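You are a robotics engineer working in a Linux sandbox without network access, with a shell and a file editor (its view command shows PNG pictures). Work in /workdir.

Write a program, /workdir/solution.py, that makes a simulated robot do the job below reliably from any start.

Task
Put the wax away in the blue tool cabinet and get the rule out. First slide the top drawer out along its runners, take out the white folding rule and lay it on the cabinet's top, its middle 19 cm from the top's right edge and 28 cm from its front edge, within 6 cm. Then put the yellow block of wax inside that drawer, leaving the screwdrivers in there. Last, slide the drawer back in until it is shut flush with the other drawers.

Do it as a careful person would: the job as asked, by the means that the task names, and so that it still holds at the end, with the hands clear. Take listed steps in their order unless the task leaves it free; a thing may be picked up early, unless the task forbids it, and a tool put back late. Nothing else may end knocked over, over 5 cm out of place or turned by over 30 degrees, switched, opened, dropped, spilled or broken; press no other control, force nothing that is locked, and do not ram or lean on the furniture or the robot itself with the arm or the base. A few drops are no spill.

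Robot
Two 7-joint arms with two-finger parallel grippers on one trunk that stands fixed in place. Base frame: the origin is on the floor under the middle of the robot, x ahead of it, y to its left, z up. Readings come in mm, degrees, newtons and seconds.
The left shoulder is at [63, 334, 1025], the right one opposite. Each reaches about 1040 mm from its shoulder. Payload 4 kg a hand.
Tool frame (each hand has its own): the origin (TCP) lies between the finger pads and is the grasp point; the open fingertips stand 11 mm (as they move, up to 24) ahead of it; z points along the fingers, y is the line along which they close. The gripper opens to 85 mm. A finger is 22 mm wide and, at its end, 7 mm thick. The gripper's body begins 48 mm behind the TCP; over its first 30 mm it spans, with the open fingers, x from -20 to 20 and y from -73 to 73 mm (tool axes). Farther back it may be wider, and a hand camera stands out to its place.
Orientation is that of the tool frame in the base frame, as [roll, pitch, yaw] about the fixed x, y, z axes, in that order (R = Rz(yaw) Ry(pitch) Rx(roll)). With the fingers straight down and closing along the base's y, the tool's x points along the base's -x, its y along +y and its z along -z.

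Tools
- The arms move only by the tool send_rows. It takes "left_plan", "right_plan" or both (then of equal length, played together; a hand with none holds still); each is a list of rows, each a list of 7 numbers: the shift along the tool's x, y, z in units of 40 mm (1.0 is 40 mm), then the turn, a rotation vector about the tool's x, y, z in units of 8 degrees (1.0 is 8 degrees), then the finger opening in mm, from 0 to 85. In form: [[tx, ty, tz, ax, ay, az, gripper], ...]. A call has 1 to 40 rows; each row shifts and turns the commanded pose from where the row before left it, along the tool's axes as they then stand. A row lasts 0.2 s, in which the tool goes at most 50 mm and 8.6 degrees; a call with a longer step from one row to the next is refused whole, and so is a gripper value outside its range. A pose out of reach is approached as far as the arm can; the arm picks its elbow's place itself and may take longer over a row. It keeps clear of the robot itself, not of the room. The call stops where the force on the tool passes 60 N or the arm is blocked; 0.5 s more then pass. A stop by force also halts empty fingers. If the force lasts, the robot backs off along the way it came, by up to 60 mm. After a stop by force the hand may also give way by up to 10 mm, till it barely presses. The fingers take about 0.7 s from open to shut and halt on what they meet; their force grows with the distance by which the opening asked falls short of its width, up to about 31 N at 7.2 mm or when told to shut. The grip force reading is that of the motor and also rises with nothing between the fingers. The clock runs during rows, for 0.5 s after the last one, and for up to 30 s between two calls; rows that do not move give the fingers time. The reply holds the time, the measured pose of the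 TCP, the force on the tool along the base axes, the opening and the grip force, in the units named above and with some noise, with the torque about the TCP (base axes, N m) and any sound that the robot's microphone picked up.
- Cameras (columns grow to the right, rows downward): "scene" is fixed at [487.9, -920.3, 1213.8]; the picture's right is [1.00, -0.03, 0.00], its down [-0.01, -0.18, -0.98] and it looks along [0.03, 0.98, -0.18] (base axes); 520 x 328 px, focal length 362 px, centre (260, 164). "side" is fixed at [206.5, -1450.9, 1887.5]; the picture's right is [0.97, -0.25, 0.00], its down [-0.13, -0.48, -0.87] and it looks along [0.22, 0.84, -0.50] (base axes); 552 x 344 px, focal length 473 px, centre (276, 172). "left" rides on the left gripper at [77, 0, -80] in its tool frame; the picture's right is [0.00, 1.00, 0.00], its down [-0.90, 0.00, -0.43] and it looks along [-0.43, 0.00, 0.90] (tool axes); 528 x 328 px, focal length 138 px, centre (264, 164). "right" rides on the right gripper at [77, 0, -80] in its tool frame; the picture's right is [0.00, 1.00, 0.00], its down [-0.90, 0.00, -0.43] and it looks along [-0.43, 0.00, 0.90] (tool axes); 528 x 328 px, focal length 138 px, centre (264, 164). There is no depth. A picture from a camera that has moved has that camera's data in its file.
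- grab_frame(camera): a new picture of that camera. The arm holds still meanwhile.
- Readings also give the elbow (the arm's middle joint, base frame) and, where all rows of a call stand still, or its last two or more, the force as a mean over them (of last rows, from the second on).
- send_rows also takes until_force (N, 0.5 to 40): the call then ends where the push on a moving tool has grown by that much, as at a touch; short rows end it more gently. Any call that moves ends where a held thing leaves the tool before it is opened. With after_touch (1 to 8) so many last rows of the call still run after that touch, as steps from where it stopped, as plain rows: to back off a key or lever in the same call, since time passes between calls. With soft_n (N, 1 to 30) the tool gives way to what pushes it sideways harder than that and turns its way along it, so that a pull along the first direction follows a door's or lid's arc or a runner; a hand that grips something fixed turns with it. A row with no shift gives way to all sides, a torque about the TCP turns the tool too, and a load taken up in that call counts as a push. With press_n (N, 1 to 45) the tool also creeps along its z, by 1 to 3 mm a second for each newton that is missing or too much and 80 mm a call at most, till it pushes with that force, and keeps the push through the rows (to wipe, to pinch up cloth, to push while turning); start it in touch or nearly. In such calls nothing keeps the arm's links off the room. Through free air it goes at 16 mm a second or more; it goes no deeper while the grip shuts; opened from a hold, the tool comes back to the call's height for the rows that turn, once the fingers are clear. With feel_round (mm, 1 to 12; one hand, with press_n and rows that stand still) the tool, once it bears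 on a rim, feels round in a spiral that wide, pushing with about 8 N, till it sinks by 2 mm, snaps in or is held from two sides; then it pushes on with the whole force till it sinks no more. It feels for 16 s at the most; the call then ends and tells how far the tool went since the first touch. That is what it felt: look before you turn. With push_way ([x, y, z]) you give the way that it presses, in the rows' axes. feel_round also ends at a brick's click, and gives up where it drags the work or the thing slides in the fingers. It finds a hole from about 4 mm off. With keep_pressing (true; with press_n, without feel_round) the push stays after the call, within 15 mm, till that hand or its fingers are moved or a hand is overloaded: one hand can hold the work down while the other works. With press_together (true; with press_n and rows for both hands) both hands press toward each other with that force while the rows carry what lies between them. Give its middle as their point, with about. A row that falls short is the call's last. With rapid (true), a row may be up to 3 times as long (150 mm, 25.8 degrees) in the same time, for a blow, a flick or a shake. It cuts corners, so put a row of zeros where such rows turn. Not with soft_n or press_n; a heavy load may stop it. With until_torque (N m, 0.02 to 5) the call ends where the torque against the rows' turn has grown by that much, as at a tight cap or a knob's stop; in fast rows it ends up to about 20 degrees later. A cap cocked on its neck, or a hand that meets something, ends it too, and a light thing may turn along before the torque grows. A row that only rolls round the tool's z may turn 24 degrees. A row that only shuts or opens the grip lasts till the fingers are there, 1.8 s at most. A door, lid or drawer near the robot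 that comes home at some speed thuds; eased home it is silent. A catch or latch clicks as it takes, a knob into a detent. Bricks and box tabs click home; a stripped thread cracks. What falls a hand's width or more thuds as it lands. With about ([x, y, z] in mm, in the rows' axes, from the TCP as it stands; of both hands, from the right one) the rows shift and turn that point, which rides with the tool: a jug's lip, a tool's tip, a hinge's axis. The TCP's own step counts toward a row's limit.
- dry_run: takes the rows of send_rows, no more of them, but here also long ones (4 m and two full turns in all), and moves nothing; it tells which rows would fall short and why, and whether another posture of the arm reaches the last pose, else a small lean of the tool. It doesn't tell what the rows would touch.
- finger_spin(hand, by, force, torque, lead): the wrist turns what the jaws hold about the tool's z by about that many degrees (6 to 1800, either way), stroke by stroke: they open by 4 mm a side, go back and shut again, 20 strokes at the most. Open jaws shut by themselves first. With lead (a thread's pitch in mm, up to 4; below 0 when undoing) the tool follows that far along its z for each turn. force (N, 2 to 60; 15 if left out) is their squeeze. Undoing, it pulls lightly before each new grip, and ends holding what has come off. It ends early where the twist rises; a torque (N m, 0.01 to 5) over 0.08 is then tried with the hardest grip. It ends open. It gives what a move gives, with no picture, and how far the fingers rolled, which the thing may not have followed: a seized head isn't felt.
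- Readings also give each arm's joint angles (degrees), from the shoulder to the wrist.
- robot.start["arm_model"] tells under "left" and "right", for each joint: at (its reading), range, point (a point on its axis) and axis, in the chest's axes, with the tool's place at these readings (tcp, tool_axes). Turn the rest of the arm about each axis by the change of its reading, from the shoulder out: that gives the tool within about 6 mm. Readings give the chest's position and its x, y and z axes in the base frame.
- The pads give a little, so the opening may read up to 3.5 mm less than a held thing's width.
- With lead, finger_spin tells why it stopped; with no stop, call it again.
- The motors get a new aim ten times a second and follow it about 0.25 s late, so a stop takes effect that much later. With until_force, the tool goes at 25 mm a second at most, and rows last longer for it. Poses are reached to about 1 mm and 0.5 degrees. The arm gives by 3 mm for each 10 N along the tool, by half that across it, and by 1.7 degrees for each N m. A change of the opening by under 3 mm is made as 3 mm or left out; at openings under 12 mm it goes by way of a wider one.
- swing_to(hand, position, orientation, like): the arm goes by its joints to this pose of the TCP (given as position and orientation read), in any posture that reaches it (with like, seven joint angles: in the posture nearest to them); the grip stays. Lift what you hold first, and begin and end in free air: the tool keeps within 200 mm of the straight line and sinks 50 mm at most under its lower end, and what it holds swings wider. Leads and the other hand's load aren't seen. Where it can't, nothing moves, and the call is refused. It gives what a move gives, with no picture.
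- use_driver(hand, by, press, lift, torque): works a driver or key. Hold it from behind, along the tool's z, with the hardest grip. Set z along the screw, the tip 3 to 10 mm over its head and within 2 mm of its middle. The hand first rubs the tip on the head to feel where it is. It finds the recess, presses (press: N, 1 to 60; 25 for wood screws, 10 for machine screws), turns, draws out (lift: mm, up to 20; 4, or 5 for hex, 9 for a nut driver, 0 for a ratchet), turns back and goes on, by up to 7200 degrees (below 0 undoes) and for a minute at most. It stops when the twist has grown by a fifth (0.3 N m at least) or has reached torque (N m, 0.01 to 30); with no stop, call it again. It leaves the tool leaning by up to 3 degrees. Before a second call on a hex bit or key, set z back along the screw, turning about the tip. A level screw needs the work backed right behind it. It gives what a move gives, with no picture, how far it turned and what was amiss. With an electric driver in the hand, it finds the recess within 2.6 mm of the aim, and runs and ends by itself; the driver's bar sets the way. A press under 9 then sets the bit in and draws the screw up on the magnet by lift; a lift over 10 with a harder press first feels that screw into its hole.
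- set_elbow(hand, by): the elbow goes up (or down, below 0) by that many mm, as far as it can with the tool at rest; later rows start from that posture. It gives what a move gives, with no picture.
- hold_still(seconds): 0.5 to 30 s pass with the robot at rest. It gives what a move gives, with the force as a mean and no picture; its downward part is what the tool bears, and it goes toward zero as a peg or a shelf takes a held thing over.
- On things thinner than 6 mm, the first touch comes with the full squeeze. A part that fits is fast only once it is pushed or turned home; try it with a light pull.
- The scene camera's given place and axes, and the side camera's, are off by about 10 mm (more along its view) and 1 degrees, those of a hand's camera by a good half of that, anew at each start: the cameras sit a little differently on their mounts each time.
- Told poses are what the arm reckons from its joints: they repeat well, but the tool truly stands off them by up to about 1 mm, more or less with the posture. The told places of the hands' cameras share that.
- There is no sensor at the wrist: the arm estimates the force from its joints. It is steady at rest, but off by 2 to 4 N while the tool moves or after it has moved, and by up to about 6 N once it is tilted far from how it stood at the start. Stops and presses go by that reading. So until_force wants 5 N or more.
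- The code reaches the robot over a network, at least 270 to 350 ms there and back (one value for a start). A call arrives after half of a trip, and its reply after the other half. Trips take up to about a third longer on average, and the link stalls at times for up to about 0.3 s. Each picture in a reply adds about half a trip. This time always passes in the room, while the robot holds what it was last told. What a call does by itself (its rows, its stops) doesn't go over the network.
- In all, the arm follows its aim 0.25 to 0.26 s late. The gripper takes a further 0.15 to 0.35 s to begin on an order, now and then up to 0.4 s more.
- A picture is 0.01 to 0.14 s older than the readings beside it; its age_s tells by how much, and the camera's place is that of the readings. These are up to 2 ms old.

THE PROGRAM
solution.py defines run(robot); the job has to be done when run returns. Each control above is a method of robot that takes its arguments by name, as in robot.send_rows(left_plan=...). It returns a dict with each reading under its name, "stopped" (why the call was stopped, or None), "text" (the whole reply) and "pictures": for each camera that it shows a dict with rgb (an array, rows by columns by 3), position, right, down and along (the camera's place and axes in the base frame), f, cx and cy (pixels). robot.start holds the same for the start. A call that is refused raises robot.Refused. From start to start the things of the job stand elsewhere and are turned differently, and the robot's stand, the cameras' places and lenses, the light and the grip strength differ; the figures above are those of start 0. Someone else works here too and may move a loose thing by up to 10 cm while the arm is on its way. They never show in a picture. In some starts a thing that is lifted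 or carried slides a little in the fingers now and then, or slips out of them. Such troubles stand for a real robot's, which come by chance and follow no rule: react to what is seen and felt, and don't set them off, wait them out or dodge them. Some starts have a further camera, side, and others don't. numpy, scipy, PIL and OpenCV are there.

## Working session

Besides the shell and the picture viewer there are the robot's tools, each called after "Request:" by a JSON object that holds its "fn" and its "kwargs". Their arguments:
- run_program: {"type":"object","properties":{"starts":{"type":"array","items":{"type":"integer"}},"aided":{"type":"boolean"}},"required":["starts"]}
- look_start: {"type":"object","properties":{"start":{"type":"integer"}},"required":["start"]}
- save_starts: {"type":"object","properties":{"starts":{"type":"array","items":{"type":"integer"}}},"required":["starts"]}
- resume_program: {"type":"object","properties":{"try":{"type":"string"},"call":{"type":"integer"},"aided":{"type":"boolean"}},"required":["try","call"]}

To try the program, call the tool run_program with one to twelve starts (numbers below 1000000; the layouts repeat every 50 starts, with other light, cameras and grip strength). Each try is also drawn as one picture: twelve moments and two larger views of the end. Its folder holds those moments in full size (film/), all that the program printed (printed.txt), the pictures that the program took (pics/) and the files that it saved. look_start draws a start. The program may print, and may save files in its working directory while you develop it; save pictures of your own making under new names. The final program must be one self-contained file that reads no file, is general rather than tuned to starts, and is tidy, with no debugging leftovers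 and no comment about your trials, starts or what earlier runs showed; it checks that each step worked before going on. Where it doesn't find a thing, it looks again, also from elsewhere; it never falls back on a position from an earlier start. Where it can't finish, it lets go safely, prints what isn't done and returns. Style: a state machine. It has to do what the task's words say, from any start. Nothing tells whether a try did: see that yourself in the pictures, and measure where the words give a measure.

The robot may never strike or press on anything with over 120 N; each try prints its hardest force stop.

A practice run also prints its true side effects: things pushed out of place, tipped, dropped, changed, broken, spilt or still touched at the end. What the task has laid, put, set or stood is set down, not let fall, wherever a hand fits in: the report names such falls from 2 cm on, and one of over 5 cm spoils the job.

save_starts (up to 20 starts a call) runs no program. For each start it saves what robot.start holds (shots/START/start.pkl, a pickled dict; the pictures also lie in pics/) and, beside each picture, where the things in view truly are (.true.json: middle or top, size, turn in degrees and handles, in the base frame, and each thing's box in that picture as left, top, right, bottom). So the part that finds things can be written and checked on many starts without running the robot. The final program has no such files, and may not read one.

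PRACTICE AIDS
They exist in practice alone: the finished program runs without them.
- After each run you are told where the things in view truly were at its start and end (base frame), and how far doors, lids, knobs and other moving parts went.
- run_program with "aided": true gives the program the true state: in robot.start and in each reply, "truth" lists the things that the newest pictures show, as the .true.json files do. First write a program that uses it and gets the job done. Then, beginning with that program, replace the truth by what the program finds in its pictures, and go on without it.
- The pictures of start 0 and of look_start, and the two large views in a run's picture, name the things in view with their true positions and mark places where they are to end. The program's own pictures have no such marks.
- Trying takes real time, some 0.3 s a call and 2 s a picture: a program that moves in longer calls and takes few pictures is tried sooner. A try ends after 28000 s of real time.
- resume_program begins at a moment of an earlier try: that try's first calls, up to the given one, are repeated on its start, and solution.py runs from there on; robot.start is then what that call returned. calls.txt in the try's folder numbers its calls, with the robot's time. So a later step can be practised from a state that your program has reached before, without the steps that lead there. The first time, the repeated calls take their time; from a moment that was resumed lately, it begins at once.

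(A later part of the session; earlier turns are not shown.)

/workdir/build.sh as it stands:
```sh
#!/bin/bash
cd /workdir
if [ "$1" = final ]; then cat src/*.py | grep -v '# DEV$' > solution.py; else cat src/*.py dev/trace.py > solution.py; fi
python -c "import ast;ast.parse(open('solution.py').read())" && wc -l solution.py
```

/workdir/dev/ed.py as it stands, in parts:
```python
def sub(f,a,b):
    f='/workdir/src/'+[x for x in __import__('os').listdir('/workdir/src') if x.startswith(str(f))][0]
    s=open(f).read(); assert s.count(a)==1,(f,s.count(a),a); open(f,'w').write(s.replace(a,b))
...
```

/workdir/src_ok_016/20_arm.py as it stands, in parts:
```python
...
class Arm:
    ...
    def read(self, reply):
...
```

```bash
cd /workdir && cat src/30_vision.py src/35_things.py
```

```text
# ---------------------------------------------------------------------------- seeing

def level_grid(xs, ys, z):
    """Points at one height; the first index runs along x, the second along y."""
    return np.stack(np.meshgrid(xs, ys, [z], indexing="ij"), axis=-1)[:, :, 0]


def mount_pose(error):
    """A camera's true pose seen from its told one, from three shifts and three turns."""
    return shift(*error[:3]) @ turn(error[3:], 1)


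class View:
    """A picture with its camera, and with what may stand in its way."""

    def __init__(self, picture, mount=np.eye(4), screens=()):
        rgb = picture["rgb"].astype(np.float32)
        lit = rgb[(rgb.min(axis=2) > 20) & (rgb.max(axis=2) < 245)]
        if len(lit):
            cast = np.median(lit / lit[:, 1:2], axis=0)
            rgb = np.minimum(rgb / cast, 250 / cast.max())  # What is overexposed stays white.
        self.red, self.green, self.blue = np.ascontiguousarray(np.moveaxis(rgb, 2, 0))
        self.blueness = (self.blue - self.red) / (self.blue + self.red + 20)
        self.told = shift(*picture["position"])
        self.told[:3, :3] = np.column_stack([picture[key] for key in ("right", "down", "along")])
        self.mount, self.screens = mount, list(screens)
        self.focal = picture["f"]
        self.centre = np.array([picture["cx"], picture["cy"]]) - 0.5

    @property
    def eye(self):
        return (self.told @ self.mount)[:3, 3]

    def project(self, points):
        local = apply(inverse(self.told @ self.mount), points)
        return self.centre + self.focal * local[..., :2] / np.maximum(local[..., 2:], 1e-3)

    def on_level(self, pixels, z):
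        """Where the pixels' rays come down to a height."""
        flat = (np.asarray(pixels, float) - self.centre) / self.focal
        rays = np.insert(flat, 2, 1.0, axis=-1) @ (self.told @ self.mount)[:3, :3].T
        return self.eye + rays * (z - self.eye[2]) / np.minimum(rays[..., 2:], -1e-3)

    def slant(self, points):
        """How far the sight lines run sideways for each unit that they come down."""
        offsets = self.eye - points
        return np.linalg.norm(offsets[..., :2], axis=-1) / offsets[..., 2]

    def sees(self, points):
        pixels = self.project(points)
        seen = np.all((pixels > 1) & (pixels < np.array(self.red.shape[::-1]) - 2), axis=-1)
        for screen in self.screens:
            seen &= ~screen.hides(self.eye, points)
        return seen

    def sample(self, image, points):
        pixels = self.project(points)
        return ndimage.map_coordinates(np.asarray(image, np.float32),
                                       [pixels[..., 1], pixels[..., 0]], order=1)


def spot_cabinet(views):
    """The cabinet's rough frame, where a blue rim of its size runs round a dark mat; or None."""
    cell = 10.0
    grid = level_grid(np.arange(-300, 1700, cell), np.arange(-1400, 1400, cell), RIM_Z)
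    rim_votes, mat_votes, voters = np.zeros((3, *grid.shape[:2]), np.float32)
    for view in views:
        seen = view.sees(grid)
        blue = view.sample(ndimage.maximum_filter(view.blueness, 3), grid) > 0.24
        dark = view.sample(view.green, grid) < np.percentile(view.green, 55)
        rim_votes += seen * np.where(ndimage.binary_dilation(blue), 1.0, -0.5)
        mat_votes += seen * np.where(dark & ~blue, 1.0, -1.0)
        voters += seen
    offsets = level_grid(*[np.arange(-42, 43) * cell] * 2, 0)
    best = (0.5, None)
    for yaw in np.arange(-90, 90, 2.0):
        inset = np.min((TOP_DEPTH / 2, TOP_WIDTH / 2)
                       - np.abs(apply(turn(Z, -yaw), offsets)[..., :2]), axis=-1)
        score = sum(cv2.filter2D(votes / np.maximum(voters, 1), -1, np.float32(part / part.sum()),
                                 borderType=cv2.BORDER_CONSTANT)
                    for votes, part in ((rim_votes, (inset > 0) & (inset <= RIM_WIDTH)),
                                        (mat_votes, (inset > 20) & (inset < 90))))
        if score.max() > best[0]:
            middle = grid.reshape(-1, 3)[score.argmax()]
            facing = yaw if middle @ turn(Z, yaw)[:3, 0] > 0 else yaw + 180
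            best = (score.max(), shift(*middle[:2]) @ turn(Z, facing) @ shift(-TOP_DEPTH / 2))
    print("  spot score", best[0])  # DEV
    return best[1]


def trace_rim(view, frame, reach):
    """Pixels on the middle of the blue rim, and for each the side of the top that it is on."""
    halves = (np.array([TOP_DEPTH, TOP_WIDTH, 0]) - RIM_WIDTH) / 2
    middle = np.array([TOP_DEPTH / 2, 0, RIM_SEEN_Z])
    eye = apply(inverse(frame), view.eye) - middle
    across = np.arange(-reach, reach + 0.5)
    pixels, sides = [np.empty((0, 2))], [np.empty((0, 3))]
    for outward in (X, -X, Y, -Y):
        along = np.cross(Z, outward)
        half_across, half_along = abs(halves @ outward), abs(halves @ along)
        if eye @ outward > half_across:
            continue  # From outside the rim merges with the blue wall below it.
        stations = (middle + half_across * outward
                    + np.arange(reach - half_along, half_along - reach, 10)[:, None] * along)
        points = apply(frame, stations[:, None] + across[:, None] * outward)
        profile = view.sample(view.blueness, points)
        peak = profile.max(axis=1, keepdims=True)
        band = np.clip(profile - 0.35 * peak, 0, 0.3 * np.abs(peak))
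        good = (view.sees(points).all(axis=1) & (peak[:, 0] > 0.2)
                & (band[:, [0, -1]].max(axis=1) <= 0))
        found = (band[good] @ across) / band[good].sum(axis=1)
        pixels.append(view.project(apply(frame, stations[good] + found[:, None] * outward)))
        sides.append(np.tile(outward, (good.sum(), 1)))
    return np.vstack(pixels), np.vstack(sides)


def measure_cabinet(views, frame):
    """Fit the cabinet's frame and the mounts of the hands' cameras to the rim in their views.

    Returns the frame and each hand's mount, or None if the rim doesn't bear them out.
    """
    halves = (np.array([TOP_DEPTH, TOP_WIDTH, 0]) - RIM_WIDTH) / 2
    every_view = [view for hand in views for view in views[hand]]
    spread = np.r_[1e3, 1e3, 1e2, np.tile((5, 5, 10, 0.6, 0.6, 0.6), len(views))]

    def adopt(guess):
        mounts = {hand: mount_pose(error) for hand, error in zip(views, guess[3:].reshape(-1, 6))}
        for hand in views:
            for view in views[hand]:
                view.mount = mounts[hand]
        return frame @ shift(*guess[:2]) @ turn(Z, guess[2]), mounts

    def misses(guess, traces):
        to_middle = inverse(adopt(guess)[0] @ shift(TOP_DEPTH / 2))
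        return np.concatenate([
            np.sum(apply(to_middle, view.on_level(pixels, RIM_SEEN_Z)) * sides, axis=1)
            - np.abs(sides @ halves) for view, (pixels, sides) in zip(every_view, traces)])

    guess = np.zeros(len(spread))
    for reach in (45, 28, 22):
        traces = [trace_rim(view, adopt(guess)[0], reach) for view in every_view]
        sides = np.vstack([sides for _, sides in traces])
        if min(np.sum(sides @ outward > 0.5) for outward in (X, -X, Y, -Y)) < 8:
            return None
        guess = optimize.least_squares(lambda g: np.r_[misses(g, traces) / 1.5, g / spread],
                                       guess, loss="soft_l1", x_scale=spread.clip(0, 5)).x
    print("  rim fit", guess, len(sides), np.median(np.abs(misses(guess, traces))))  # DEV
    return adopt(guess) if np.median(np.abs(misses(guess, traces))) < 2.0 else None


def measure_opening(view, frame, expected):
    """How far the drawer stands out, from the edge between its rail and its panel; or None."""
    xs = np.arange(-400.0, 60.0)
    eye = apply(inverse(frame), view.eye)
    ys = np.clip(eye[1], -150, 150) + np.arange(-120, 121, 8)
    grid = apply(frame, level_grid(xs, ys, PANEL_TOP_Z))
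    seen = view.sees(grid)
    blue = np.clip(view.sample(view.blueness, grid) / 0.25, 0, 1)
    profile = np.where(seen.sum(axis=1) > 4, (blue * seen).sum(axis=1) / (seen.sum(axis=1) + 1e-9), 0.5)
    edges = np.arange(24, len(xs) - 12)
    rise = np.array([profile[k:k + 12].mean() - profile[k - 24:k].mean() for k in edges])
    openings = PANEL_FRONT_X - xs[edges]
    best = np.argmax(rise - np.abs(openings - expected) / 200 - 5 * (rise < 0.6))
    return openings[best] if rise[best] >= 0.6 else None


def whiteness(view):
    return np.minimum(view.red, view.blue)


def yellowness(view):
    return np.maximum(np.minimum(view.red, 1.25 * view.green) - 1.1 * view.blue
                      - 2 * np.maximum(view.red - 1.5 * view.green, 0), 0)


@dataclass(frozen=True)
class Kind:
    """A kind of thing: what makes it stand out, and its length, width and height as it may lie."""
    name: str
    colour: object
    faintest: float
    sizes: tuple
    shaded_sides: bool


RULE = Kind("rule", whiteness, 75, ((235, 17, 34), (235, 34, 17)), shaded_sides=True)
WAX = Kind("wax", yellowness, 35, ((60, 32, 22), (60, 22, 32), (32, 22, 60)), shaded_sides=False)


class Floor:
    """A level place that things lie on, with a map of the clutter on it."""
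    CELL, BORDER = 5.0, 30

    def __init__(self, frame, xs, width, z, clutter_height):
        self.area = Box.spanning(xs, (-width / 2, width / 2), (0, 2 * z), frame)
        self.z, self.clutter_top = z, z + clutter_height
        corner = frame @ shift(xs[0] + 12, 12 - width / 2)
        self.cells = apply(corner, level_grid(
            *[np.arange(0, side - 24, self.CELL) for side in self.area.size[:2]], z))
        self.to_corner = inverse(corner)
        self.taken = np.zeros(self.cells.shape[:2], bool)
        self.slant = np.full(self.taken.shape, np.inf)
        self.free_radius = None

    def stands_out(self, view):
        """Which cells show something else than the bare floor."""
        raise NotImplementedError

    def update(self, view, things):
        """Take over what the view shows well enough; the given things are no clutter."""
        slant = view.slant(self.cells)
        seen, taken = view.sees(self.cells), self.stands_out(view)
        for thing in things:
            seen &= ~Box(thing.pose, thing.size + 30).hides(view.eye, self.cells)
            self.taken &= thing.distance(self.cells) > 20
        better = seen & (slant < np.maximum(self.slant, 0.7))
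        self.slant[better] = slant[better]
        self.taken = np.where(better, taken, self.taken & (taken | ~seen | (slant > 1.2)))
        filled = ndimage.binary_fill_holes(
            ndimage.binary_closing(np.pad(self.taken, self.BORDER), np.ones((15, 15))))
        self.free_radius = None
        if filled.any():
            self.free_radius = self.CELL * (ndimage.distance_transform_edt(~filled)
                                            - ndimage.distance_transform_edt(filled) - 1)

    def distance(self, points):
        """Signed distance of each point from the clutter."""
        if self.free_radius is None:
            return np.full(len(points), np.inf)
        cells = apply(self.to_corner, points)[:, :2] / self.CELL + self.BORDER
        return np.maximum(points[:, 2] - self.clutter_top,
                          ndimage.map_coordinates(self.free_radius, cells.T, order=1, mode="nearest"))


class Mat(Floor):
    def __init__(self, frame):
        super().__init__(frame, (RIM_WIDTH, TOP_DEPTH - RIM_WIDTH), TOP_WIDTH - 2 * RIM_WIDTH,
                         MAT_Z, clutter_height=80)

    def stands_out(self, view):
        shade, blueness = view.sample(view.green, self.cells), view.sample(view.blueness, self.cells)
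        seen = view.sees(self.cells)
        ground = ndimage.grey_opening(ndimage.uniform_filter(np.where(seen, shade, 255), 3), 25)
        ground = np.minimum(ground, 1.5 * np.median(shade[seen])) if seen.any() else ground
        odd = (shade > 1.7 * ground + 12) | (np.abs(blueness) > 0.2)
        return ndimage.binary_opening(odd & seen, np.ones((2, 2)))


class Tray(Floor):
    def __init__(self, frame, opening):
        super().__init__(frame, (TRAY_FRONT_X - opening, TRAY_BACK_X - opening), TRAY_WIDTH,
                         TRAY_Z, clutter_height=36)

    def stands_out(self, view):
        """The tools' handles are as dark as the tray, so their coloured parts stand for them."""
        warm = (view.sample(view.blueness, self.cells) < -0.16) & view.sees(self.cells)
        return ndimage.binary_dilation(ndimage.binary_opening(warm, np.ones((2, 2))))


@dataclass
class Thing(Box):
    """A thing as it was seen: x runs along its length and z up."""
    floor: Floor
    match: float


def silhouette(view, box):
    """The part of the picture in which the box would show, and how much of the box that is."""
    mask = np.zeros(view.red.shape, np.uint8)
    hull = cv2.convexHull(np.float32(view.project(box.corners()).clip(-3e3, 3e3)))
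    cv2.fillConvexPoly(mask, np.int32(hull * 16), 1, shift=4)
    mask[rows, columns] = view.sees(view.on_level(np.c_[columns, rows], box.middle[2]))
    return mask > 0, mask.sum() / max(cv2.contourArea(hull), 1.0)


def fit_thing(view, blob, size, floor, lit):
    """Lay a box of this size on the floor so that its top, down by lit, fits the blob's outline."""
    z = floor.z + size[2] - lit / 2
    pixels = np.argwhere(blob)[:, ::-1]
    spots = view.on_level(pixels, z)[:, :2]
    (x, y), sides, yaw = cv2.minAreaRect(np.float32(spots))
    angles = np.radians(cv2.minAreaRect(np.float32(pixels))[2] + np.add.outer(
        (0, 90, 180, 270), (-30, -15, -5, 0, 5, 15, 30, 45)).ravel())
    ways = np.array([np.cos(angles), np.sin(angles)])
    extent = (pixels @ ways).max(axis=0) + 0.3
    beyond = pixels[(pixels @ ways).argmax(axis=0), None] + 3 * np.array([X, -X, Y, -Y])[:, :2]
    in_the_open = view.sees(view.on_level(beyond, z)).all(axis=1)

    def placed(guess):
        return Box(shift(*guess[:2], z) @ turn(Z, guess[2]), np.array([*size[:2], lit]))

    def misses(guess):
        over = (view.project(placed(guess).corners()) @ ways).max(axis=0) - extent
        return np.where(in_the_open | (over < 0), over, 0.01 * over)

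    yaw += 90 * (sides[1] > sides[0])
    fits = [optimize.least_squares(misses, (x, y, first), loss="soft_l1", max_nfev=30)
            for first in ([yaw] if max(sides) > 2 * min(sides) else [yaw, yaw + 60, yaw + 120])]
    box = placed(min(fits, key=lambda fit: fit.cost).x)
    mask, share = silhouette(view, box)
    fringe = np.ones((3, 3), np.uint8)
    astray = ((blob > cv2.dilate(np.uint8(mask), fringe)).sum()
              + (mask > cv2.dilate(np.uint8(blob), fringe)).sum())
    match = 1 - (1.5 * astray + 0.5 * (mask ^ blob).sum()) / (mask | blob).sum()
    return Thing(box.pose @ shift(z=(lit - size[2]) / 2), np.array(size), floor,
                 match - max(0.0, 0.7 - share))


def blobs(view, colour, faintest, floor):
    """Patches of that colour that stand out on the floor, each with its width and length there."""
    pixels = np.moveaxis(np.indices(colour.shape)[::-1], 0, -1)
    spots = view.on_level(pixels, floor.z + 20)
    beyond = floor.area.distance(spots)
    near = beyond < 90
    near[near] = view.sees(spots[near])
    shades = np.sort(colour[near & (beyond < 0)])
    if len(shades) < 200 or shades[-30] < faintest:
        return
    peak = shades[-30]
    glare = cv2.morphologyEx(np.where(near, colour, peak), cv2.MORPH_OPEN, np.ones((35, 35), np.uint8))
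    for ground, level in [*itertools.product([np.median(shades)], (0.2, 0.35, 0.55, 0.8)),
                          *itertools.product([glare], (0.35, 0.6))]:
        mask = np.uint8(near & (colour > ground + np.maximum(level * (peak - ground), 15)))
        _, labels, stats, _ = cv2.connectedComponentsWithStats(
            cv2.morphologyEx(mask, cv2.MORPH_CLOSE, np.ones((3, 3), np.uint8)))
        for label in 1 + np.flatnonzero(stats[1:, cv2.CC_STAT_AREA] >= 30):
            blob = labels == label
            if beyond[blob].max() < 75 and np.percentile(colour[blob], 75) > faintest:
                blob = ndimage.binary_fill_holes(blob)
                yield blob, *sorted(cv2.minAreaRect(np.float32(spots[blob][:, :2]))[1])


def find_thing(view, kind, floors, last_seen):
    """The thing of that kind that the view shows on one of the floors, or None.

    Where the thing was last seen a fair match will do; elsewhere it takes a good one.
    """
    def credible(thing):
        familiar = last_seen is not None and np.linalg.norm(thing.middle - last_seen.middle) < 30
        return (thing.match > (0.65 if familiar else 0.77) and view.slant(thing.middle) < 2.3
                and thing.floor.area.distance(thing.middle) < 0)

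    colour = cv2.GaussianBlur(kind.colour(view), (0, 0), 0.6)
    found = []
    for floor in floors:
        for blob, width, length in blobs(view, colour, kind.faintest, floor):
            for rank, size in enumerate(kind.sizes):
                if 0.45 * size[0] < length < size[0] + 90 and width < size[1] + 70:
                    for lit in (size[2], 2) if kind.shaded_sides else (size[2],):
                        found.append(fit_thing(view, blob, size, floor, lit))
                        found[-1].match -= 0.1 * rank
    return max(filter(credible, found), key=lambda thing: thing.match, default=None)
```

```bash
cd /workdir && cat src/40_plan.py
```

```text
# ---------------------------------------------------------------------------- planning

class Cabinet:
    """Where the cabinet stands, how far its top drawer is out, and what is in the way."""

    def __init__(self, frame):
        self.frame = frame
        self.mat = Mat(frame)
        self.things = {}
        self.set_opening(0.0)

    def set_opening(self, opening):
        self.opening = opening
        self.tray = Tray(self.frame, opening)
        drawer = self.frame @ shift(-opening)
        half, top = TOP_WIDTH / 2, (TOP_UNDERSIDE_Z, RIM_Z)
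        walls = [Box.spanning((PANEL_BACK_X, x), np.array(ys) / 2, (0, TRAY_TOP_Z), drawer) for x, ys in (
            (TRAY_FRONT_X, (-TRAY_WIDTH, TRAY_WIDTH)),
            (TRAY_BACK_X, (-PANEL_WIDTH, -TRAY_WIDTH)), (TRAY_BACK_X, (TRAY_WIDTH, PANEL_WIDTH)))]
        rims = [Box.spanning(xs, ys, top, self.frame) for xs, ys in (
            ((0, RIM_WIDTH), (-half, half)), ((TOP_DEPTH - RIM_WIDTH, TOP_DEPTH), (-half, half)),
            ((0, TOP_DEPTH), (-half, RIM_WIDTH - half)), ((0, TOP_DEPTH), (half - RIM_WIDTH, half)))]
        # The lid ends below the mat, so that fingertips may come down to it.
        lid = Box.spanning((0, TOP_DEPTH), (-half, half), (TOP_UNDERSIDE_Z, MAT_Z - AMPLE_ROOM), self.frame)
        self.parts = self.drawer_front(opening) + walls + rims + [lid]

    def follow_hand(self, pose, shut_pose):
        """Take the opening from a hand that leads the drawer."""
        self.set_opening(max(0.0, (shut_pose - pose)[:3, 3] @ self.frame[:3, 0]))

    def drawer_front(self, opening):
        """The rail and the panel at that opening."""
        return [Box.spanning(xs, (-width / 2, width / 2), (0, PANEL_TOP_Z), self.frame @ shift(-opening))
                for xs, width in (((RAIL_FRONT_X, PANEL_FRONT_X), RAIL_LENGTH),
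                                  ((PANEL_FRONT_X, PANEL_BACK_X), PANEL_WIDTH))]

    def widest_opening(self, shoulders):
        """How far the drawer can come out without meeting the arms' bases."""
        bases = np.array(shoulders) * (1, 1, 0) + RAIL_Z * Z
        for opening in np.arange(DRAWN_OUT):
            rail, panel = self.drawer_front(opening + 1)
            if rail.distance(bases).min() < ARM_RADIUS or panel.distance(bases).min() < ARM_FOOT_RADIUS:
                return opening
        return DRAWN_OUT

    def slide(self, inward, leftward=0.0):
        """A shift along the cabinet's axes."""
        return shift(*self.frame[:3, :2] @ (inward, leftward))

    def local(self, points):
        return apply(inverse(self.frame), points)

    def way_up(self, pose, outline):
        """Poses from this one up to above the rim.

        Out of the drawer, the way keeps the outline away from the panel and from the top's edge.
        """
        x, _, z = self.local(apply(pose, outline)).T
        in_drawer = z.min() < MAT_Z - 20 and self.local(pose[:3, 3])[0] > PANEL_BACK_X - self.opening
        way, inward = [pose], 0.0
        for lift in np.arange(WAY_STEP, max(HOVER_Z - z.min(), LAST_STRETCH) + WAY_STEP, WAY_STEP):
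            low = max(face - self.opening - x[z + lift < top + WAY_STEP].min(initial=1e3)
                      for face, top in ((PANEL_BACK_X, PANEL_TOP_Z), (TRAY_FRONT_X, TRAY_TOP_Z)))
            high = -x[(z + lift > TOP_UNDERSIDE_Z - WAY_STEP)
                      & (z + lift < RIM_Z + WAY_STEP)].max(initial=-1e3)
            if in_drawer:
                room = min((high - low) / 2, AMPLE_ROOM)
                inward = min(max(inward, low + room), high - room)
            way.append(shift(z=lift) @ self.slide(inward) @ pose)
        return way

    def observe(self, view, kinds):
        """Note what the view shows, and return the things of these kinds that are in it."""
        for part in self.parts:
            # Only a part's top counts as a screen, so that a thing at its foot is seen whole.
            depth = min(part.size[2], 40)
            view.screens.append(Box(part.pose @ shift(z=(part.size[2] - depth) / 2),
                                    np.array([*part.size[:2] + 8, depth + 4])))
        floors = [floor for floor in (self.mat, self.tray) if view.eye[2] > floor.z + 60]
        found = {kind: thing for kind in kinds
                 if (thing := find_thing(view, kind, floors, self.things.get(kind)))}
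        self.things.update(found)
        for floor in floors:
            floor.update(view, self.things.values())
        return found

    def in_place(self, kind):
        thing = self.things[kind]
        if kind is WAX:
            return thing.floor.z == TRAY_Z
        miss = np.linalg.norm(self.local(thing.middle)[:2] - RULE_GOAL)
        return thing.floor.z == MAT_Z and miss < GOAL_TOLERANCE

    def places(self, kind, size):
        """Costs and poses for setting the thing down where it belongs, well clear of others."""
        if kind is RULE:
            floor = self.mat
            spots = [(np.hypot(*offset) / 2, RULE_GOAL + offset)
                     for offset in ((0, 0), (-22, 0), (22, 0), (0, -22), (0, 22))]
        else:
            floor, middle = self.tray, (TRAY_FRONT_X - self.opening) / 2
            spots = [(abs(x) / 10 + abs(y + 100) / 40, (middle + x, y))
                     for x in (0, 12, 24, 36) for y in (-190, -100, -10)]
        others = [floor] + [thing for other, thing in self.things.items() if other is not kind]
        footprint = Box(np.eye(4), size * (1, 1, 0.01)).surface(20)
        places = []
        for (cost, spot), yaw in itertools.product(spots, range(0, 360, 15)):
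            pose = self.frame @ shift(*spot, floor.z + size[2] / 2) @ turn(Z, yaw)
            room = clearance(apply(pose, footprint), others)
            places.append((cost + max(0, 130 - room) / 6 + 3 * max(0, 30 - room), pose))
        return places


@dataclass
class Grip:
    """A way to hold a thing: the tool's pose relative to it, as it is taken and once it is held."""
    cost: float
    taken: np.ndarray
    held: np.ndarray
    width: int
    opening: int

    def outline(self, size):
        """Points on the hand and on the held thing, in the tool frame."""
        return np.vstack([hand_outline(self.opening), Box(inverse(self.held), size).surface()])


@functools.lru_cache(maxsize=None)
def grips(size):
    """Every way to take a box of this size off a floor.

    In a narrow place the hand may come tilted or skewed; the box squares up with it as it shuts.
    """
    thing, found = Box(np.eye(4), np.array(size)), []
    stances = [(WIDE_MARGIN, 0, 0), *itertools.product([NARROW_MARGIN], SIDE_TILTS, SKEWS)]
    for yaw, lean, offset, lift, (margin, tilt, skew) in itertools.product(
            (0, 90, 180, 270), range(-40, 41, 10), (0, -25, 25, -50, 50), (0, 8), stances):
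        length, width = size[:2] if yaw % 180 == 0 else size[1::-1]
        span = round((width + FINGER_WIDTH * abs(np.sin(np.radians(skew)))) / np.cos(np.radians(skew)))
        if span > WIDE_OPEN - NARROW_MARGIN or abs(offset) > length / 4:
            continue
        opening = min(span + margin, WIDE_OPEN)
        attitude, stance = turn(Y, lean) @ FINGERS_DOWN @ shift(z=-12), turn(Z, skew) @ turn(X, tilt)
        shut_tips, open_tips = [
            apply(stance @ attitude, CUBE * (FINGER_WIDTH, apart + rim, 0) + fingertip_reach(apart) * Z)[:, 2]
            for apart, rim in ((width, 0), (opening, 16))]
        height = 4 + lift - min(shut_tips.min(), open_tips.min())
        depth = size[2] - height - max(shut_tips[side * CUBE[:, 1] > 0].min() for side in (-1, 1))
        pads = turn(Z, yaw) @ shift(offset, 0, height - size[2] / 2)
        outline = hand_outline(opening)
        body = apply(pads @ attitude, outline[outline[:, 2] < -54])
        if depth > 8 and thing.distance(body).min() > 10 and body[:, 2].min() > 32 - size[2] / 2:
            cost = (max(-lean / 10, lean / 2) + 1.5 * abs(tilt) + abs(skew) + abs(offset) / 2 + 4 * lift
                    + (span + WIDE_MARGIN - opening) / 2)
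            found.append(Grip(cost, pads @ stance @ attitude, pads @ attitude, width, opening))
    return found


@dataclass
class Reach:
    """An arm's way to a thing or a place: poses from the work up to free air."""
    cost: float
    planner: object
    grip: Grip
    way: list


class Planner:
    """Lays out one arm's moves about the cabinet while the other arm is parked."""

    def __init__(self, cabinet, arm, other_arm):
        self.cabinet, self.arm, self.other_arm = cabinet, arm, other_arm
        self.other_bulk = other_arm.model.parked_bulk()

    def crowding(self, points, handled=None):
        """A cost that grows as the points near anything but the handled thing."""
        cabinet = self.cabinet
        solid = clearance(points, cabinet.parts + self.other_bulk)
        loose = clearance(points, [cabinet.mat, cabinet.tray]
                          + [thing for kind, thing in cabinet.things.items() if kind is not handled])
        if solid < LEAST_ROOM:
            return BLOCKED
        return 30 * max(0, AMPLE_ROOM - solid) / (solid + 2) + 2 * max(0, AMPLE_ROOM - loose)

    def reach(self, cost, grip, pose, kind, size):
        """Work out how the hand gets to this pose and away; None if it can't."""
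        model = self.arm.model
        crowding = self.crowding(apply(pose, hand_outline(grip.opening)), kind)
        if crowding < BLOCKED:
            cost += model.strain(model.posture(pose))
        if cost + crowding >= BLOCKED:
            return None
        outline = grip.outline(size)
        way = self.cabinet.way_up(pose, outline)
        cost += model.strain(model.posture(way[-1]))
        if cost < BLOCKED:
            # The thing itself may begin or end its way right beside a wall or the rim.
            slim = grip.outline(size - 12)
            passage = self.crowding(np.vstack([apply(way[1], hand_outline(grip.opening))]
                                              + [apply(each, slim) for each in way[3::2]]), kind)
            cost += max(passage, crowding) + crowding / 4
        return Reach(cost, self, grip, way) if cost < BLOCKED else None

    def route(self, pose, joints, waypoints, outline, step=40.0):
        """A path over the clutter to the first waypoint from which the arm can go on; or None."""
        model = self.arm.model
        arc = model.arc(pose, joints, waypoints[0], step)
        onward = through(waypoints[0], waypoints[1:], 50)
        from_ends = np.minimum(np.arange(len(arc)) + 1, np.arange(len(arc))[::-1])
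        paths = []
        for hump, slope in ((0, 0), (30, 1), (60, 1), (60, 0.4), (110, 1), (110, 0.4)):
            path = [shift(z=min(hump, slope * step * k)) @ p for k, p in zip(from_ends, arc)]
            costs = [self.crowding(apply(p, outline)) for p in path]
            if max(costs) < BLOCKED:
                paths.append((sum(costs) + hump / 10, path))
        return next((path for _, path in sorted(paths, key=first)
                     if model.follow(joints, path + onward) is not None), None)

    def plan_placing(self, pose, joints, grip, kind, size, places):
        """The easiest reach for setting the held thing down, and the path to it; or None."""
        model = self.arm.model
        roll = model.to_polar(pose)[5]
        grip = replace(grip, opening=grip.width + RELEASE_MARGIN)
        options = []
        for tilt in SIDE_TILTS if kind is WAX else (0,):
            tilting = turn(np.cross(grip.held[:3, 1], Z), tilt)
            tilting = shift(z=-size[2] / 2 - apply(tilting, CUBE * size)[:, 2].min()) @ tilting
            for cost, place in places:
                tool = place @ tilting @ grip.held
                if model.within_span(tool):
                    cost += 1.5 * abs(tilt) + abs(model.to_polar(tool)[5] - roll) / 25
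                    options.append((cost, grip, tool, kind, size))
        for reach in itertools.islice(cheapest_first(options, self.reach), 4):
            path = self.route(pose, joints, [reach.way[-1], reach.way[0]], grip.outline(size), CARRY_STEP)
            if path:
                return reach, path
        return None


def first(pair):
    return pair[0]


def distrust(pose, tried):
    """A cost for each pose like this one that has been tried before."""
    return 25 * sum(max(gap(pose, other)) < 15 for other in tried)


def cheapest_first(options, work_out):
    """Work the options out in the order of their first cost, and yield them by their full cost."""
    ready = []
    for option in sorted(options, key=first):
        while ready and ready[0].cost <= option[0] + 2:
            yield ready.pop(0)
        if reach := work_out(*option):
            ready = sorted(ready + [reach], key=lambda each: each.cost)
    yield from ready


def plan_taking(planners, kind, thing, places, tried):
    """The easiest reach for taking the thing such that it can be set down; or None.

    Grasps like those that have failed are tried last.
    """
    def work_out(cost, planner, grip):
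        pose = thing.pose @ grip.taken
        return planner.reach(cost + distrust(pose, tried), grip, pose, kind, thing.size)

    options = [(grip.cost, planner, grip) for grip in grips(tuple(thing.size)) for planner in planners]
    best_cost, best = BLOCKED, None
    for count, taking in enumerate(cheapest_first(options, work_out)):
        if best and (count > 16 or taking.cost + 5 > best_cost):
            break
        hover, planner = taking.way[-1], taking.planner
        placing = planner.plan_placing(hover, planner.arm.model.posture(hover), taking.grip,
                                       kind, thing.size, places)
        if placing and taking.cost + placing[0].cost < best_cost:
            best_cost, best = taking.cost + placing[0].cost, taking
    return best


def plan_rail_grip(planners, cabinet, tried):
    """The arm and the pose for pinching the shut drawer's rail from the front; or None."""
    options, outline = [], hand_outline(RAIL_OPENING)
    for planner, y, yaw, roll in itertools.product(
            planners, range(-240, 241, 40), range(-50, 51, 10), (90, -90)):
        model = planner.arm.model
        pose = (cabinet.frame @ shift(RAIL_FRONT_X - 2, y, RAIL_Z)
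                @ turn(Y, 10) @ turn(Z, yaw) @ turn(Y, 90) @ turn(Z, roll))
        pulled = cabinet.slide(-AJAR - 45) @ pose
        postures = [model.posture(pose), model.posture(pulled)]
        slack = min(map(model.slack, postures))
        if slack > 4 and apply(pulled, -WRIST_LENGTH * Z)[0] > 50:
            twist = max(abs(joints[4]) for joints in postures)
            rolling = abs(model.to_polar(pose)[5] - model.to_polar(planner.arm.pose)[5])
            room = min(clearance(apply(pose, outline[outline[:, 2] < -60]), cabinet.drawer_front(0)),
                       *(clearance(apply(each, outline), planner.other_bulk) for each in line(pose, pulled)))
            cost = twist / 5 + (abs(y) + rolling) / 100 - min(slack, 15) + max(0, AMPLE_ROOM - room)
            options.append((cost + distrust(pose, tried), (planner, pose)))
    return min(options, key=first, default=(None, None))[1]


def plan_stroke(planners, cabinet, attitudes, openings, tried):
    """The arm and the pose for leading the drawer from above between two openings; or None.

    The attitudes, in the cabinet's frame, and the pose returned are those at the shut drawer.
    """
    options = []
    for planner, y, attitude in itertools.product(planners, range(-240, 241, 30), attitudes):
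        model, pose = planner.arm.model, cabinet.frame @ shift(y=y) @ attitude
        cost = abs(y) / 40 + gap(planner.arm.pose, pose)[0] / 100 + distrust(pose, tried)
        for opening, height in itertools.product(openings, (0, 130)):
            end = shift(z=height) @ cabinet.slide(-opening) @ pose
            room = clearance(apply(end, hand_outline(WIDE_OPEN)), planner.other_bulk + [cabinet.mat])
            cost += model.strain(model.posture(end)) + max(0, 40 - room)
        if cost < BLOCKED:
            options.append((cost, (planner, pose)))
    return min(options, key=first, default=(None, None))[1]
```

```bash
cd /workdir && cat src/50_job.py; cat dev/trace.py; cat dev/ed.py; cat dev/s.py
```

```text
# ---------------------------------------------------------------------------- the job

class State(Enum):
    """Each state is carried out by the Job's method of that name, which returns the next one."""
    SURVEY = auto()
    CRACK_DRAWER = auto()
    DRAW_OUT = auto()
    TAKE_STOCK = auto()
    PICK_UP = auto()
    SET_DOWN = auto()
    SHUT_DRAWER = auto()
    RECOVER = auto()
    WITHDRAW = auto()
    END = auto()


@dataclass
class Load:
    """What is in the hand."""
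    kind: Kind
    size: np.ndarray
    grip: Grip


def require(condition, otherwise):
    if not condition:
        raise Setback(otherwise)
    return condition


class Job:
    def __init__(self, robot):
        self.robot = robot
        self.arms = [Arm(robot, hand) for hand in HANDS]
        self.cabinet = None
        self.planners, self.planner = [], None
        self.wanted, self.load = None, None
        self.laid, self.tried = set(), []
        self.done = {RULE: False, WAX: False, "shut": False}
        self.setbacks = 0

    def run(self):
        state = State.SURVEY
        while state is not State.END and self.setbacks <= SETBACKS_ALLOWED + 2:
            print("STATE", state.name)  # DEV
            try:
                state = getattr(self, state.name.lower())()
            except (Setback, self.robot.Refused) as setback:
                print(f"{state.name}: {setback}")
                self.setbacks += 1
                state = State.RECOVER if self.setbacks < SETBACKS_ALLOWED else State.WITHDRAW
        complaints = {RULE: "the rule isn't in its place on the top",
                      WAX: "the wax isn't in the drawer", "shut": "the drawer hasn't been shut"}
        undone = [complaints[step] for step, done in self.done.items() if not done]
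        print("Not done: " + "; ".join(undone) + "." if undone else "The job is done.")

    # ------------------------------------------------------------------------ states

    def survey(self):
        """Find the cabinet, then measure it and the hands' cameras from above its top."""
        frame = None
        if not self.setbacks:
            frame = spot_cabinet([View(self.robot.start["pictures"][arm.hand], screens=arm.fingers())
                                  for arm in self.arms])
        for arm in self.arms:
            arm.park()
        if frame is None:
            frame = self.look_around()
        views = {}
        for arm, other_arm in zip(self.arms, self.arms[::-1]):
            other_arm.park()
            y = np.clip(apply(inverse(frame), arm.model.shoulder)[1], -130, 130)
            roll = np.sign(arm.model.to_polar(arm.pose)[5])
            views[arm.hand] = []
            for spot, angle in (((130, y), 135), ((170, 0), 70), ((100, y / 2), 0)):
                arm.travel(arm.model.viewpoint(apply(frame, (*spot, SURVEY_Z)), roll * angle))
                arm.raise_elbow()
                views[arm.hand].append(arm.view(other_arm.model.parked_bulk()))
        frame, mounts = require(measure_cabinet(views, frame), "the cabinet's rim wasn't made out")
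        self.cabinet = Cabinet(frame)
        for arm in self.arms:
            arm.mount = mounts[arm.hand]
            for view in views[arm.hand]:
                self.cabinet.observe(view, [WAX])
        self.planners = [Planner(self.cabinet, *pair) for pair in (self.arms, self.arms[::-1])]
        self.planner = self.planners[-1]
        report(self)  # DEV
        return State.CRACK_DRAWER

    def crack_drawer(self):
        """Pinch the rail from the front and pull the drawer out from under the top."""
        cabinet = self.cabinet
        planner, shut_pose = require(plan_rail_grip(self.planners, cabinet, self.tried),
                                     "the rail is out of reach")
        self.tried.append(shut_pose)
        pinch = cabinet.slide(-cabinet.opening) @ shut_pose
        arm, before = self.use(planner), cabinet.slide(-60) @ pinch
        arm.flip_wrist(before)
        arm.travel(shift(z=120) @ before)
        arm.opening = RAIL_OPENING
        arm.move(before, 16)
        arm.settle(before)
        arm.ease([pinch])
        arm.grip(0, soft_n=5)
        require(abs(arm.width - RAIL_HEIGHT) < 9, "the fingers have missed the rail")
        self.pull_to(AJAR, shut_pose)
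        self.clear_hand()
        return State.DRAW_OUT

    def draw_out(self):
        """Clamp the rail and the panel from above, and draw the drawer out as far as there is room."""
        cabinet = self.cabinet
        widest = cabinet.widest_opening([arm.model.shoulder for arm in self.arms])
        attitudes = [shift((RAIL_FRONT_X + PANEL_BACK_X) / 2, 0, RAIL_Z + 3) @ turn(Z, yaw) @ FINGERS_DOWN
                     for yaw in (90, -90)]
        planner, shut_pose = require(
            plan_stroke(self.planners, cabinet, attitudes, (cabinet.opening, widest), self.tried),
            "the drawer's front is out of reach")
        self.tried.append(shut_pose)
        arm = self.use(planner)
        self.go([shift(z=140) @ cabinet.slide(-cabinet.opening) @ shut_pose], WIDE_OPEN)
        cabinet.set_opening(self.see_opening())
        require(cabinet.opening > AJAR / 2, "the drawer hasn't come out")
        clamp = cabinet.slide(-cabinet.opening) @ shut_pose
        arm.run(through(arm.pose, [shift(z=120) @ clamp, shift(z=50) @ clamp], 20))
        arm.ease([clamp])
        arm.grip(0, soft_n=5)
        require(abs(arm.width - (PANEL_BACK_X - RAIL_FRONT_X)) < 10, "the fingers have missed the drawer")
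        self.pull_to(widest, shut_pose)
        self.clear_hand()
        self.visit(*next(self.viewpoints(cabinet.tray)))
        return State.TAKE_STOCK

    def take_stock(self):
        """See where the rule and the wax are, and choose the first that isn't in its place."""
        cabinet, seen = self.cabinet, self.look()
        for kind, origin in ((RULE, TRAY_Z), (WAX, MAT_Z)):
            last_z = cabinet.things[kind].floor.z if kind in cabinet.things else origin
            floors = sorted((cabinet.mat, cabinet.tray), key=lambda floor: floor.z != last_z)
            viewpoints = itertools.chain(*zip(*map(self.viewpoints, floors)))
            self.done[kind] = False
            while kind not in seen:
                self.visit(*require(next(viewpoints, None), f"the {kind.name} is nowhere to be seen"))
                seen.update(self.look())
            if kind not in self.laid or not cabinet.in_place(kind):
                self.wanted = kind
                return State.PICK_UP
            self.done[kind] = True
        return State.SHUT_DRAWER

    def pick_up(self):
        """Go down to the wanted thing, looking twice on the way, then grip it and lift it."""
        cabinet, kind = self.cabinet, self.wanted
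        thing = cabinet.things[kind]
        reach = require(plan_taking(self.planners, kind, thing, cabinet.places(kind, thing.size),
                                    self.tried), f"no hand can get at the {kind.name}")
        print("  PLAN", desc(reach))  # DEV
        arm, grip = self.use(reach.planner), reach.grip
        self.go([reach.way[-1], reach.way[0]], WIDE_OPEN)
        reach = self.aim_again(reach, kind)
        arm.grip(grip.opening)
        arm.ease(reach.way[LAST_STEPS:][::-1])
        reach = self.aim_again(reach, kind)
        self.tried.append(reach.way[0])
        arm.ease(reach.way[LAST_STEPS::-1])
        self.laid.discard(kind)
        arm.grip(0)
        excess = arm.width - grip.width
        require(-6 < excess < 6 + 25 * abs(arm.pose[2, 1]), f"the fingers have missed the {kind.name}")
        if excess > 4:
            grip = replace(grip, held=grip.taken)  # It hasn't squared up with the tilted fingers.
        self.load = Load(kind, cabinet.things.pop(kind).size, grip)
        arm.ease(reach.way[1:])
        require(self.holding(), f"the {kind.name} has slipped out")
        self.tried.pop()
        return State.SET_DOWN

    def set_down(self):
        """Carry the load to its place, lower it till it bears, and let go."""
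        cabinet, arm, load = self.cabinet, self.planner.arm, self.load
        arm.raise_elbow()
        plan = self.planner.plan_placing(arm.pose, arm.joints, load.grip, load.kind, load.size,
                                         cabinet.places(load.kind, load.size))
        if not plan:
            self.unload()
            raise Setback(f"the {load.kind.name} can't be brought to its place in this grip")
        reach, path = plan
        print("  PLAN", desc(reach))  # DEV
        place = reach.way[0]
        arm.run(path)
        arm.ease(reach.way[LAST_STEPS:][::-1])
        require(self.holding(), f"the {load.kind.name} has slipped out")
        arm.send(through(arm.pose, reach.way[LAST_STEPS::-1] + [shift(z=-8) @ place], 3.1), until_force=7)
        require(self.holding(), f"the {load.kind.name} has slipped out")
        require(arm.pose[2, 3] - place[2, 3] < 16, f"the {load.kind.name} bears on something too soon")
        dip = RELEASE_MARGIN / 2 * abs(place[2, 1])  # The lower finger of a tilted hand sinks as it opens.
        if dip > 1:
            arm.move(shift(z=dip) @ arm.pose)
        arm.grip(reach.grip.opening)
        floor = cabinet.mat if load.kind is RULE else cabinet.tray
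        cabinet.things[load.kind] = Thing(place @ inverse(load.grip.held), load.size, floor, 0.0)
        self.laid.add(load.kind)
        self.load = None
        arm.ease([pose for pose in reach.way if pose[2, 3] > arm.pose[2, 3]])
        arm.grip(WIDE_OPEN)
        return State.TAKE_STOCK

    def shut_drawer(self):
        """Push the rail with the shut fingers till the drawer is home, and see that it is flush."""
        cabinet = self.cabinet
        attitude = shift(RAIL_FRONT_X - FINGER_WIDTH / 2, 0, RAIL_Z + 8) @ turn(Z, 180) @ FINGERS_DOWN
        planner, home = require(
            plan_stroke(self.planners, cabinet, [attitude], (cabinet.opening + 20, 0), self.tried),
            "the drawer's front is out of reach")
        self.tried.append(home)
        arm, before = self.use(planner), cabinet.slide(-cabinet.opening - 20) @ home
        self.go([shift(z=120) @ before, before, home], 0)
        arm.ease([before])
        stopped = arm.send(line(arm.pose, cabinet.slide(-15) @ home, 10), until_force=22)
        stopped = stopped or arm.send(line(arm.pose, cabinet.slide(15) @ home, 1.5), until_force=16)
        cabinet.follow_hand(arm.pose, home)
        print("  SHUT", cabinet.local(home[:3, 3])[0] - cabinet.local(arm.pose[:3, 3])[0])  # DEV
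        arm.move(cabinet.slide(-25) @ arm.pose, 10)
        require(stopped and cabinet.opening < 6, "the drawer hasn't gone home")
        self.clear_hand()
        self.go([arm.model.viewpoint(apply(cabinet.frame, (-60, 0, 1080)), 0)], WIDE_OPEN)
        cabinet.set_opening(max(0.0, self.see_opening()))
        require(cabinet.opening < 8, "the drawer isn't flush")
        self.done["shut"] = True
        return State.WITHDRAW

    def recover(self):
        """Get the hand back into free air, and take the job up where it stands."""
        if self.cabinet is None:
            return State.SURVEY
        self.clear_hand()
        widest = self.cabinet.widest_opening([arm.model.shoulder for arm in self.arms])
        if self.load:
            return State.SET_DOWN
        if self.done[RULE] and self.done[WAX]:
            return State.WITHDRAW if self.done["shut"] else State.SHUT_DRAWER
        if self.cabinet.opening <= AJAR / 2:
            return State.CRACK_DRAWER
        return State.DRAW_OUT if self.cabinet.opening < widest - 12 else State.TAKE_STOCK

    def withdraw(self):
        """Set down whatever is still held, and take the hands away."""
        if self.planner:
            if self.holding():
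                self.unload()
            self.clear_hand()
        for arm in self.arms:
            arm.park()
        return State.END

    # ------------------------------------------------------------------------ moving

    def use(self, planner):
        """Hand the work over to this planner's arm."""
        planner.other_arm.park()
        self.planner = planner
        return planner.arm

    def go(self, waypoints, opening):
        """Take the empty hand to the first waypoint, in a posture fit for the further ones."""
        arm = self.planner.arm
        arm.raise_elbow()
        path = self.planner.route(arm.pose, arm.joints, waypoints, hand_outline(opening))
        if not path:
            arm.park()
            path = self.planner.route(arm.pose, arm.joints, waypoints, hand_outline(opening))
        arm.opening = opening
        arm.run(require(path, f"the {arm.hand} arm finds no way"))
        arm.settle(waypoints[0])
        arm.raise_elbow()

    def visit(self, planner, pose):
        self.use(planner)
        self.go([pose], WIDE_OPEN)

    def pull_to(self, opening, shut_pose):
        """Pull the gripped drawer along its runners, then creep up to the opening or to a touch."""
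        cabinet, arm = self.cabinet, self.planner.arm
        width = arm.width
        try:
            arm.move(cabinet.slide(cabinet.opening - opening + 8) @ arm.pose, 12, soft_n=8)
            cabinet.follow_hand(arm.pose, shut_pose)
            arm.send(line(arm.pose, cabinet.slide(cabinet.opening - opening) @ arm.pose, 1.5), until_force=12)
        finally:
            cabinet.follow_hand(arm.pose, shut_pose)
        print("  PULLED", opening, cabinet.opening)  # DEV
        require(arm.width > width - 8, "the fingers have slipped off the drawer")

    def holding(self):
        return self.load is not None and self.planner.arm.width > 8

    def unload(self):
        """Lower the load onto whatever is below it, and let go."""
        arm = self.planner.arm
        arm.send(line(arm.pose, shift(z=TRAY_Z - arm.pose[2, 3]) @ arm.pose, 3), until_force=8)
        arm.grip(self.load.grip.opening)
        self.load = None

    def clear_hand(self):
        """Let go of all but a load, and come up into free air by the roomiest way."""
        arm = self.planner.arm
        if self.load and not self.holding():
            opening, self.load = self.load.grip.opening, None
            arm.grip(opening)
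        elif not self.load and arm.opening == 0 and arm.width > 3:
            arm.grip(min(round(arm.width) + 30, WIDE_OPEN))
        outline = self.load.grip.outline(self.load.size) if self.load else hand_outline(arm.opening)
        if apply(arm.pose, outline)[:, 2].min() < HOVER_Z - 10:
            way = self.cabinet.way_up(arm.pose, outline)
            if arm.joints[5] < 0:
                way = [arm.pose, self.cabinet.slide(-45) @ arm.pose,
                       shift(z=130) @ self.cabinet.slide(-35) @ arm.pose]
            arm.ease(way[1:])
        if arm.joints[5] < 0:
            arm.flip_wrist(arm.pose)

    # ------------------------------------------------------------------------ looking

    def look_around(self):
        """Search for the cabinet with the room's camera and both hands' cameras."""
        views = [View(self.robot.grab_frame(camera="scene")["pictures"]["scene"])]
        for arm in self.arms:
            for bearing in (15, -25):
                arm.travel(arm.model.from_polar([arm.model.side * bearing, 450, 1250, 0, -30, 0]))
                views.append(arm.view([]))
            arm.park()
        frame = spot_cabinet(views)
        require(frame is not None, "the cabinet is nowhere to be seen")
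        return frame

    def look(self):
        """The things that the working hand's camera shows now."""
        found = self.cabinet.observe(self.planner.arm.view(self.planner.other_bulk), (RULE, WAX))
        report(self, found)  # DEV
        return found

    def see_opening(self):
        opening = measure_opening(self.planner.arm.view([]), self.cabinet.frame, self.cabinet.opening)
        print("  OPENING", opening, self.cabinet.opening)  # DEV
        require(opening is not None, "the drawer's front isn't to be seen")
        return opening

    def viewpoints(self, floor):
        """Arms and poses for looking over a floor, beginning with the arm at work."""
        cabinet = self.cabinet
        x, z = (170, SURVEY_Z - 30) if floor.z == MAT_Z else (-cabinet.opening / 2 - 30, 1100)
        for planner in sorted(self.planners, key=lambda each: each is not self.planner):
            for y, roll in ((-70, 0), (-170, 60), (120, -60)):
                yield planner, planner.arm.model.viewpoint(apply(cabinet.frame, (x, y, z)), roll)

    def aim_again(self, reach, kind):
        """Look at the thing once more, and correct the reach for where it is now."""
        size = self.cabinet.things[kind].size
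        thing = self.look().get(kind)
        if thing is None:
            self.tried.append(reach.way[0])
            raise Setback(f"the {kind.name} isn't seen where it was")
        pose = min((thing.pose @ turn(Z, yaw) @ reach.grip.taken for yaw in (0, 180)),
                   key=lambda each: gap(each, reach.way[0])[1])
        distance, angle = gap(pose, reach.way[0])
        require(distance < 15 and angle < 10 and np.array_equal(size, thing.size),
                f"the {kind.name} lies elsewhere now")
        return require(self.planner.reach(0, reach.grip, pose, kind, size),
                       f"there is no room at the {kind.name}")


def run(robot):
    Job(robot).run()
    print(" " * 3000)  # DEV


import pickle, sys
np.set_printoptions(suppress=True, linewidth=200, precision=1)
TRUTH = {}
def trace(arm, reply):
    h = arm.hand
    for t in reply.get('truth', []): TRUTH[t['name']] = t
    f = sys._getframe(2); names = []
    while f and len(names) < 5:
        names.append(f.f_code.co_name); f = f.f_back
    extra = [l[:200] for l in reply['text'].split('\n') if not l.startswith(('left_', 'right_', 'chest', 'time', 'left joints', 'right joints', 'stops so far'))]
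    r = lambda k: ','.join(str(round(x)) for x in reply[h + k])
    print('   ', reply['time_s'], h[0], '<'.join([n for n in names if n not in ('send', 'run')][:2]), r('_position'), 'o', r('_orientation'), 'F', r('_ft_force'), 'w', reply[h + '_width'], 'q', r('_joint angles'), *extra)
SHOTS = [0]
def keep(reply, tag, **more):
    SHOTS[0] += 1
    for t in reply.get('truth', []): TRUTH[t['name']] = t
    f = sys._getframe(1)
    while f and type(f.f_locals.get('self')).__name__ != 'Job': f = f.f_back
    cab = f.f_locals['self'].cabinet if f else None
    if cab: more.update(frame=cab.frame, opening=cab.opening)
    pickle.dump(dict(reply, TRUTH=TRUTH, **more), open(f'shot_{SHOTS[0]:02d}_{tag}.pkl', 'wb'))
def desc(r):
    if r is None: return 'NONE'
    p = r.planner.arm.model.to_polar(r.way[0]); c = r.planner.cabinet
    return f"{r.planner.arm.hand[0]} c{r.cost:.0f}/g{r.grip.cost:.0f} o{r.grip.opening} r{p[1]:.0f} l({p[3]:.0f},{p[4]:.0f}) roll{p[5]:.0f} aside{c.local(r.way[-1][:3,3])[0]-c.local(r.way[0][:3,3])[0]:.0f}"
def report(job, found=None):
    cab = job.cabinet
    if found is None:
        t = TRUTH.get('tool cabinet top')
        print('  FRAME', apply(cab.frame, (230, 0, 0))[:2], round(heading(cab.frame[:3, 0]), 2), 'true', t and (t['top'], t['yaw'] + 90))
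        found = cab.things
    txt = f'  SEEN #{SHOTS[0]}'
    for k, t in found.items():
        txt += f" {k.name} {cab.local(t.middle).round()} yaw {heading(t.pose[:3,0]) % 180:.0f} m{t.match:.2f} {'' if tuple(t.size) == k.sizes[0] else t.size}"
        tt = TRUTH.get('folding rule' if k is RULE else 'beeswax block')
        if tt: txt += f" err {(t.middle - tt['centre']).round()} {(heading(t.pose[:3,0]) - tt['yaw'] + 90) % 180 - 90:.0f}"
    print(txt, 'clutter', cab.mat.taken.sum(), cab.tray.taken.sum())
def sub(f,a,b):
    f='/workdir/src/'+[x for x in __import__('os').listdir('/workdir/src') if x.startswith(str(f))][0]
    s=open(f).read(); assert s.count(a)==1,(f,s.count(a),a); open(f,'w').write(s.replace(a,b))
def between(f,a,b,new):
    f='/workdir/src/'+[x for x in __import__('os').listdir('/workdir/src') if x.startswith(str(f))][0]
    s=open(f).read(); i=s.index(a); j=s.index(b,i) if b else len(s); open(f,'w').write(s[:i]+new+s[j:])
# summary of runs: s.py 010
import sys,glob,re
for d in sorted(glob.glob(f'/workdir/runs/{sys.argv[1]}*'),key=lambda d:(d[:17],int(d.split('start')[1]))):
    print('==',d.split('/')[-1]); out=[]
    for l in open(d+'/printed.txt'):
        l=l.rstrip()
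        if not l.strip() or l.startswith(('STATE','  spot','  rim')) or (len(sys.argv)<3 and l.startswith(('  FRAME','  PULLED','  OPENING','  SHUT'))): continue
        if l.startswith('    '):
            if not re.search('stopped|sound|heard|thud|click',l) or re.search('(set_down|shut_drawer)<<mod.*as was asked',l): continue
            l=re.sub(r' o \S+| q \S+|; the commanded.*','',l)[:150]
        if l.startswith('  SEEN'):
            if len(sys.argv)<3: continue
        print(re.sub(r'\s+',' ',l).replace('. ',' ').replace('.]',']')[:230])
```

```bash
cd /workdir && python - <<'E'
exec(open('dev/ed.py').read())
sub(35,"(0.65 if familiar else 0.77)","(0.65 if familiar else 0.73)")
E
./build.sh; ls runs | tail -3; du -sh runs
```

```text
1532 solution.py
016_start28
016_start29
016_start77
925M	runs
```

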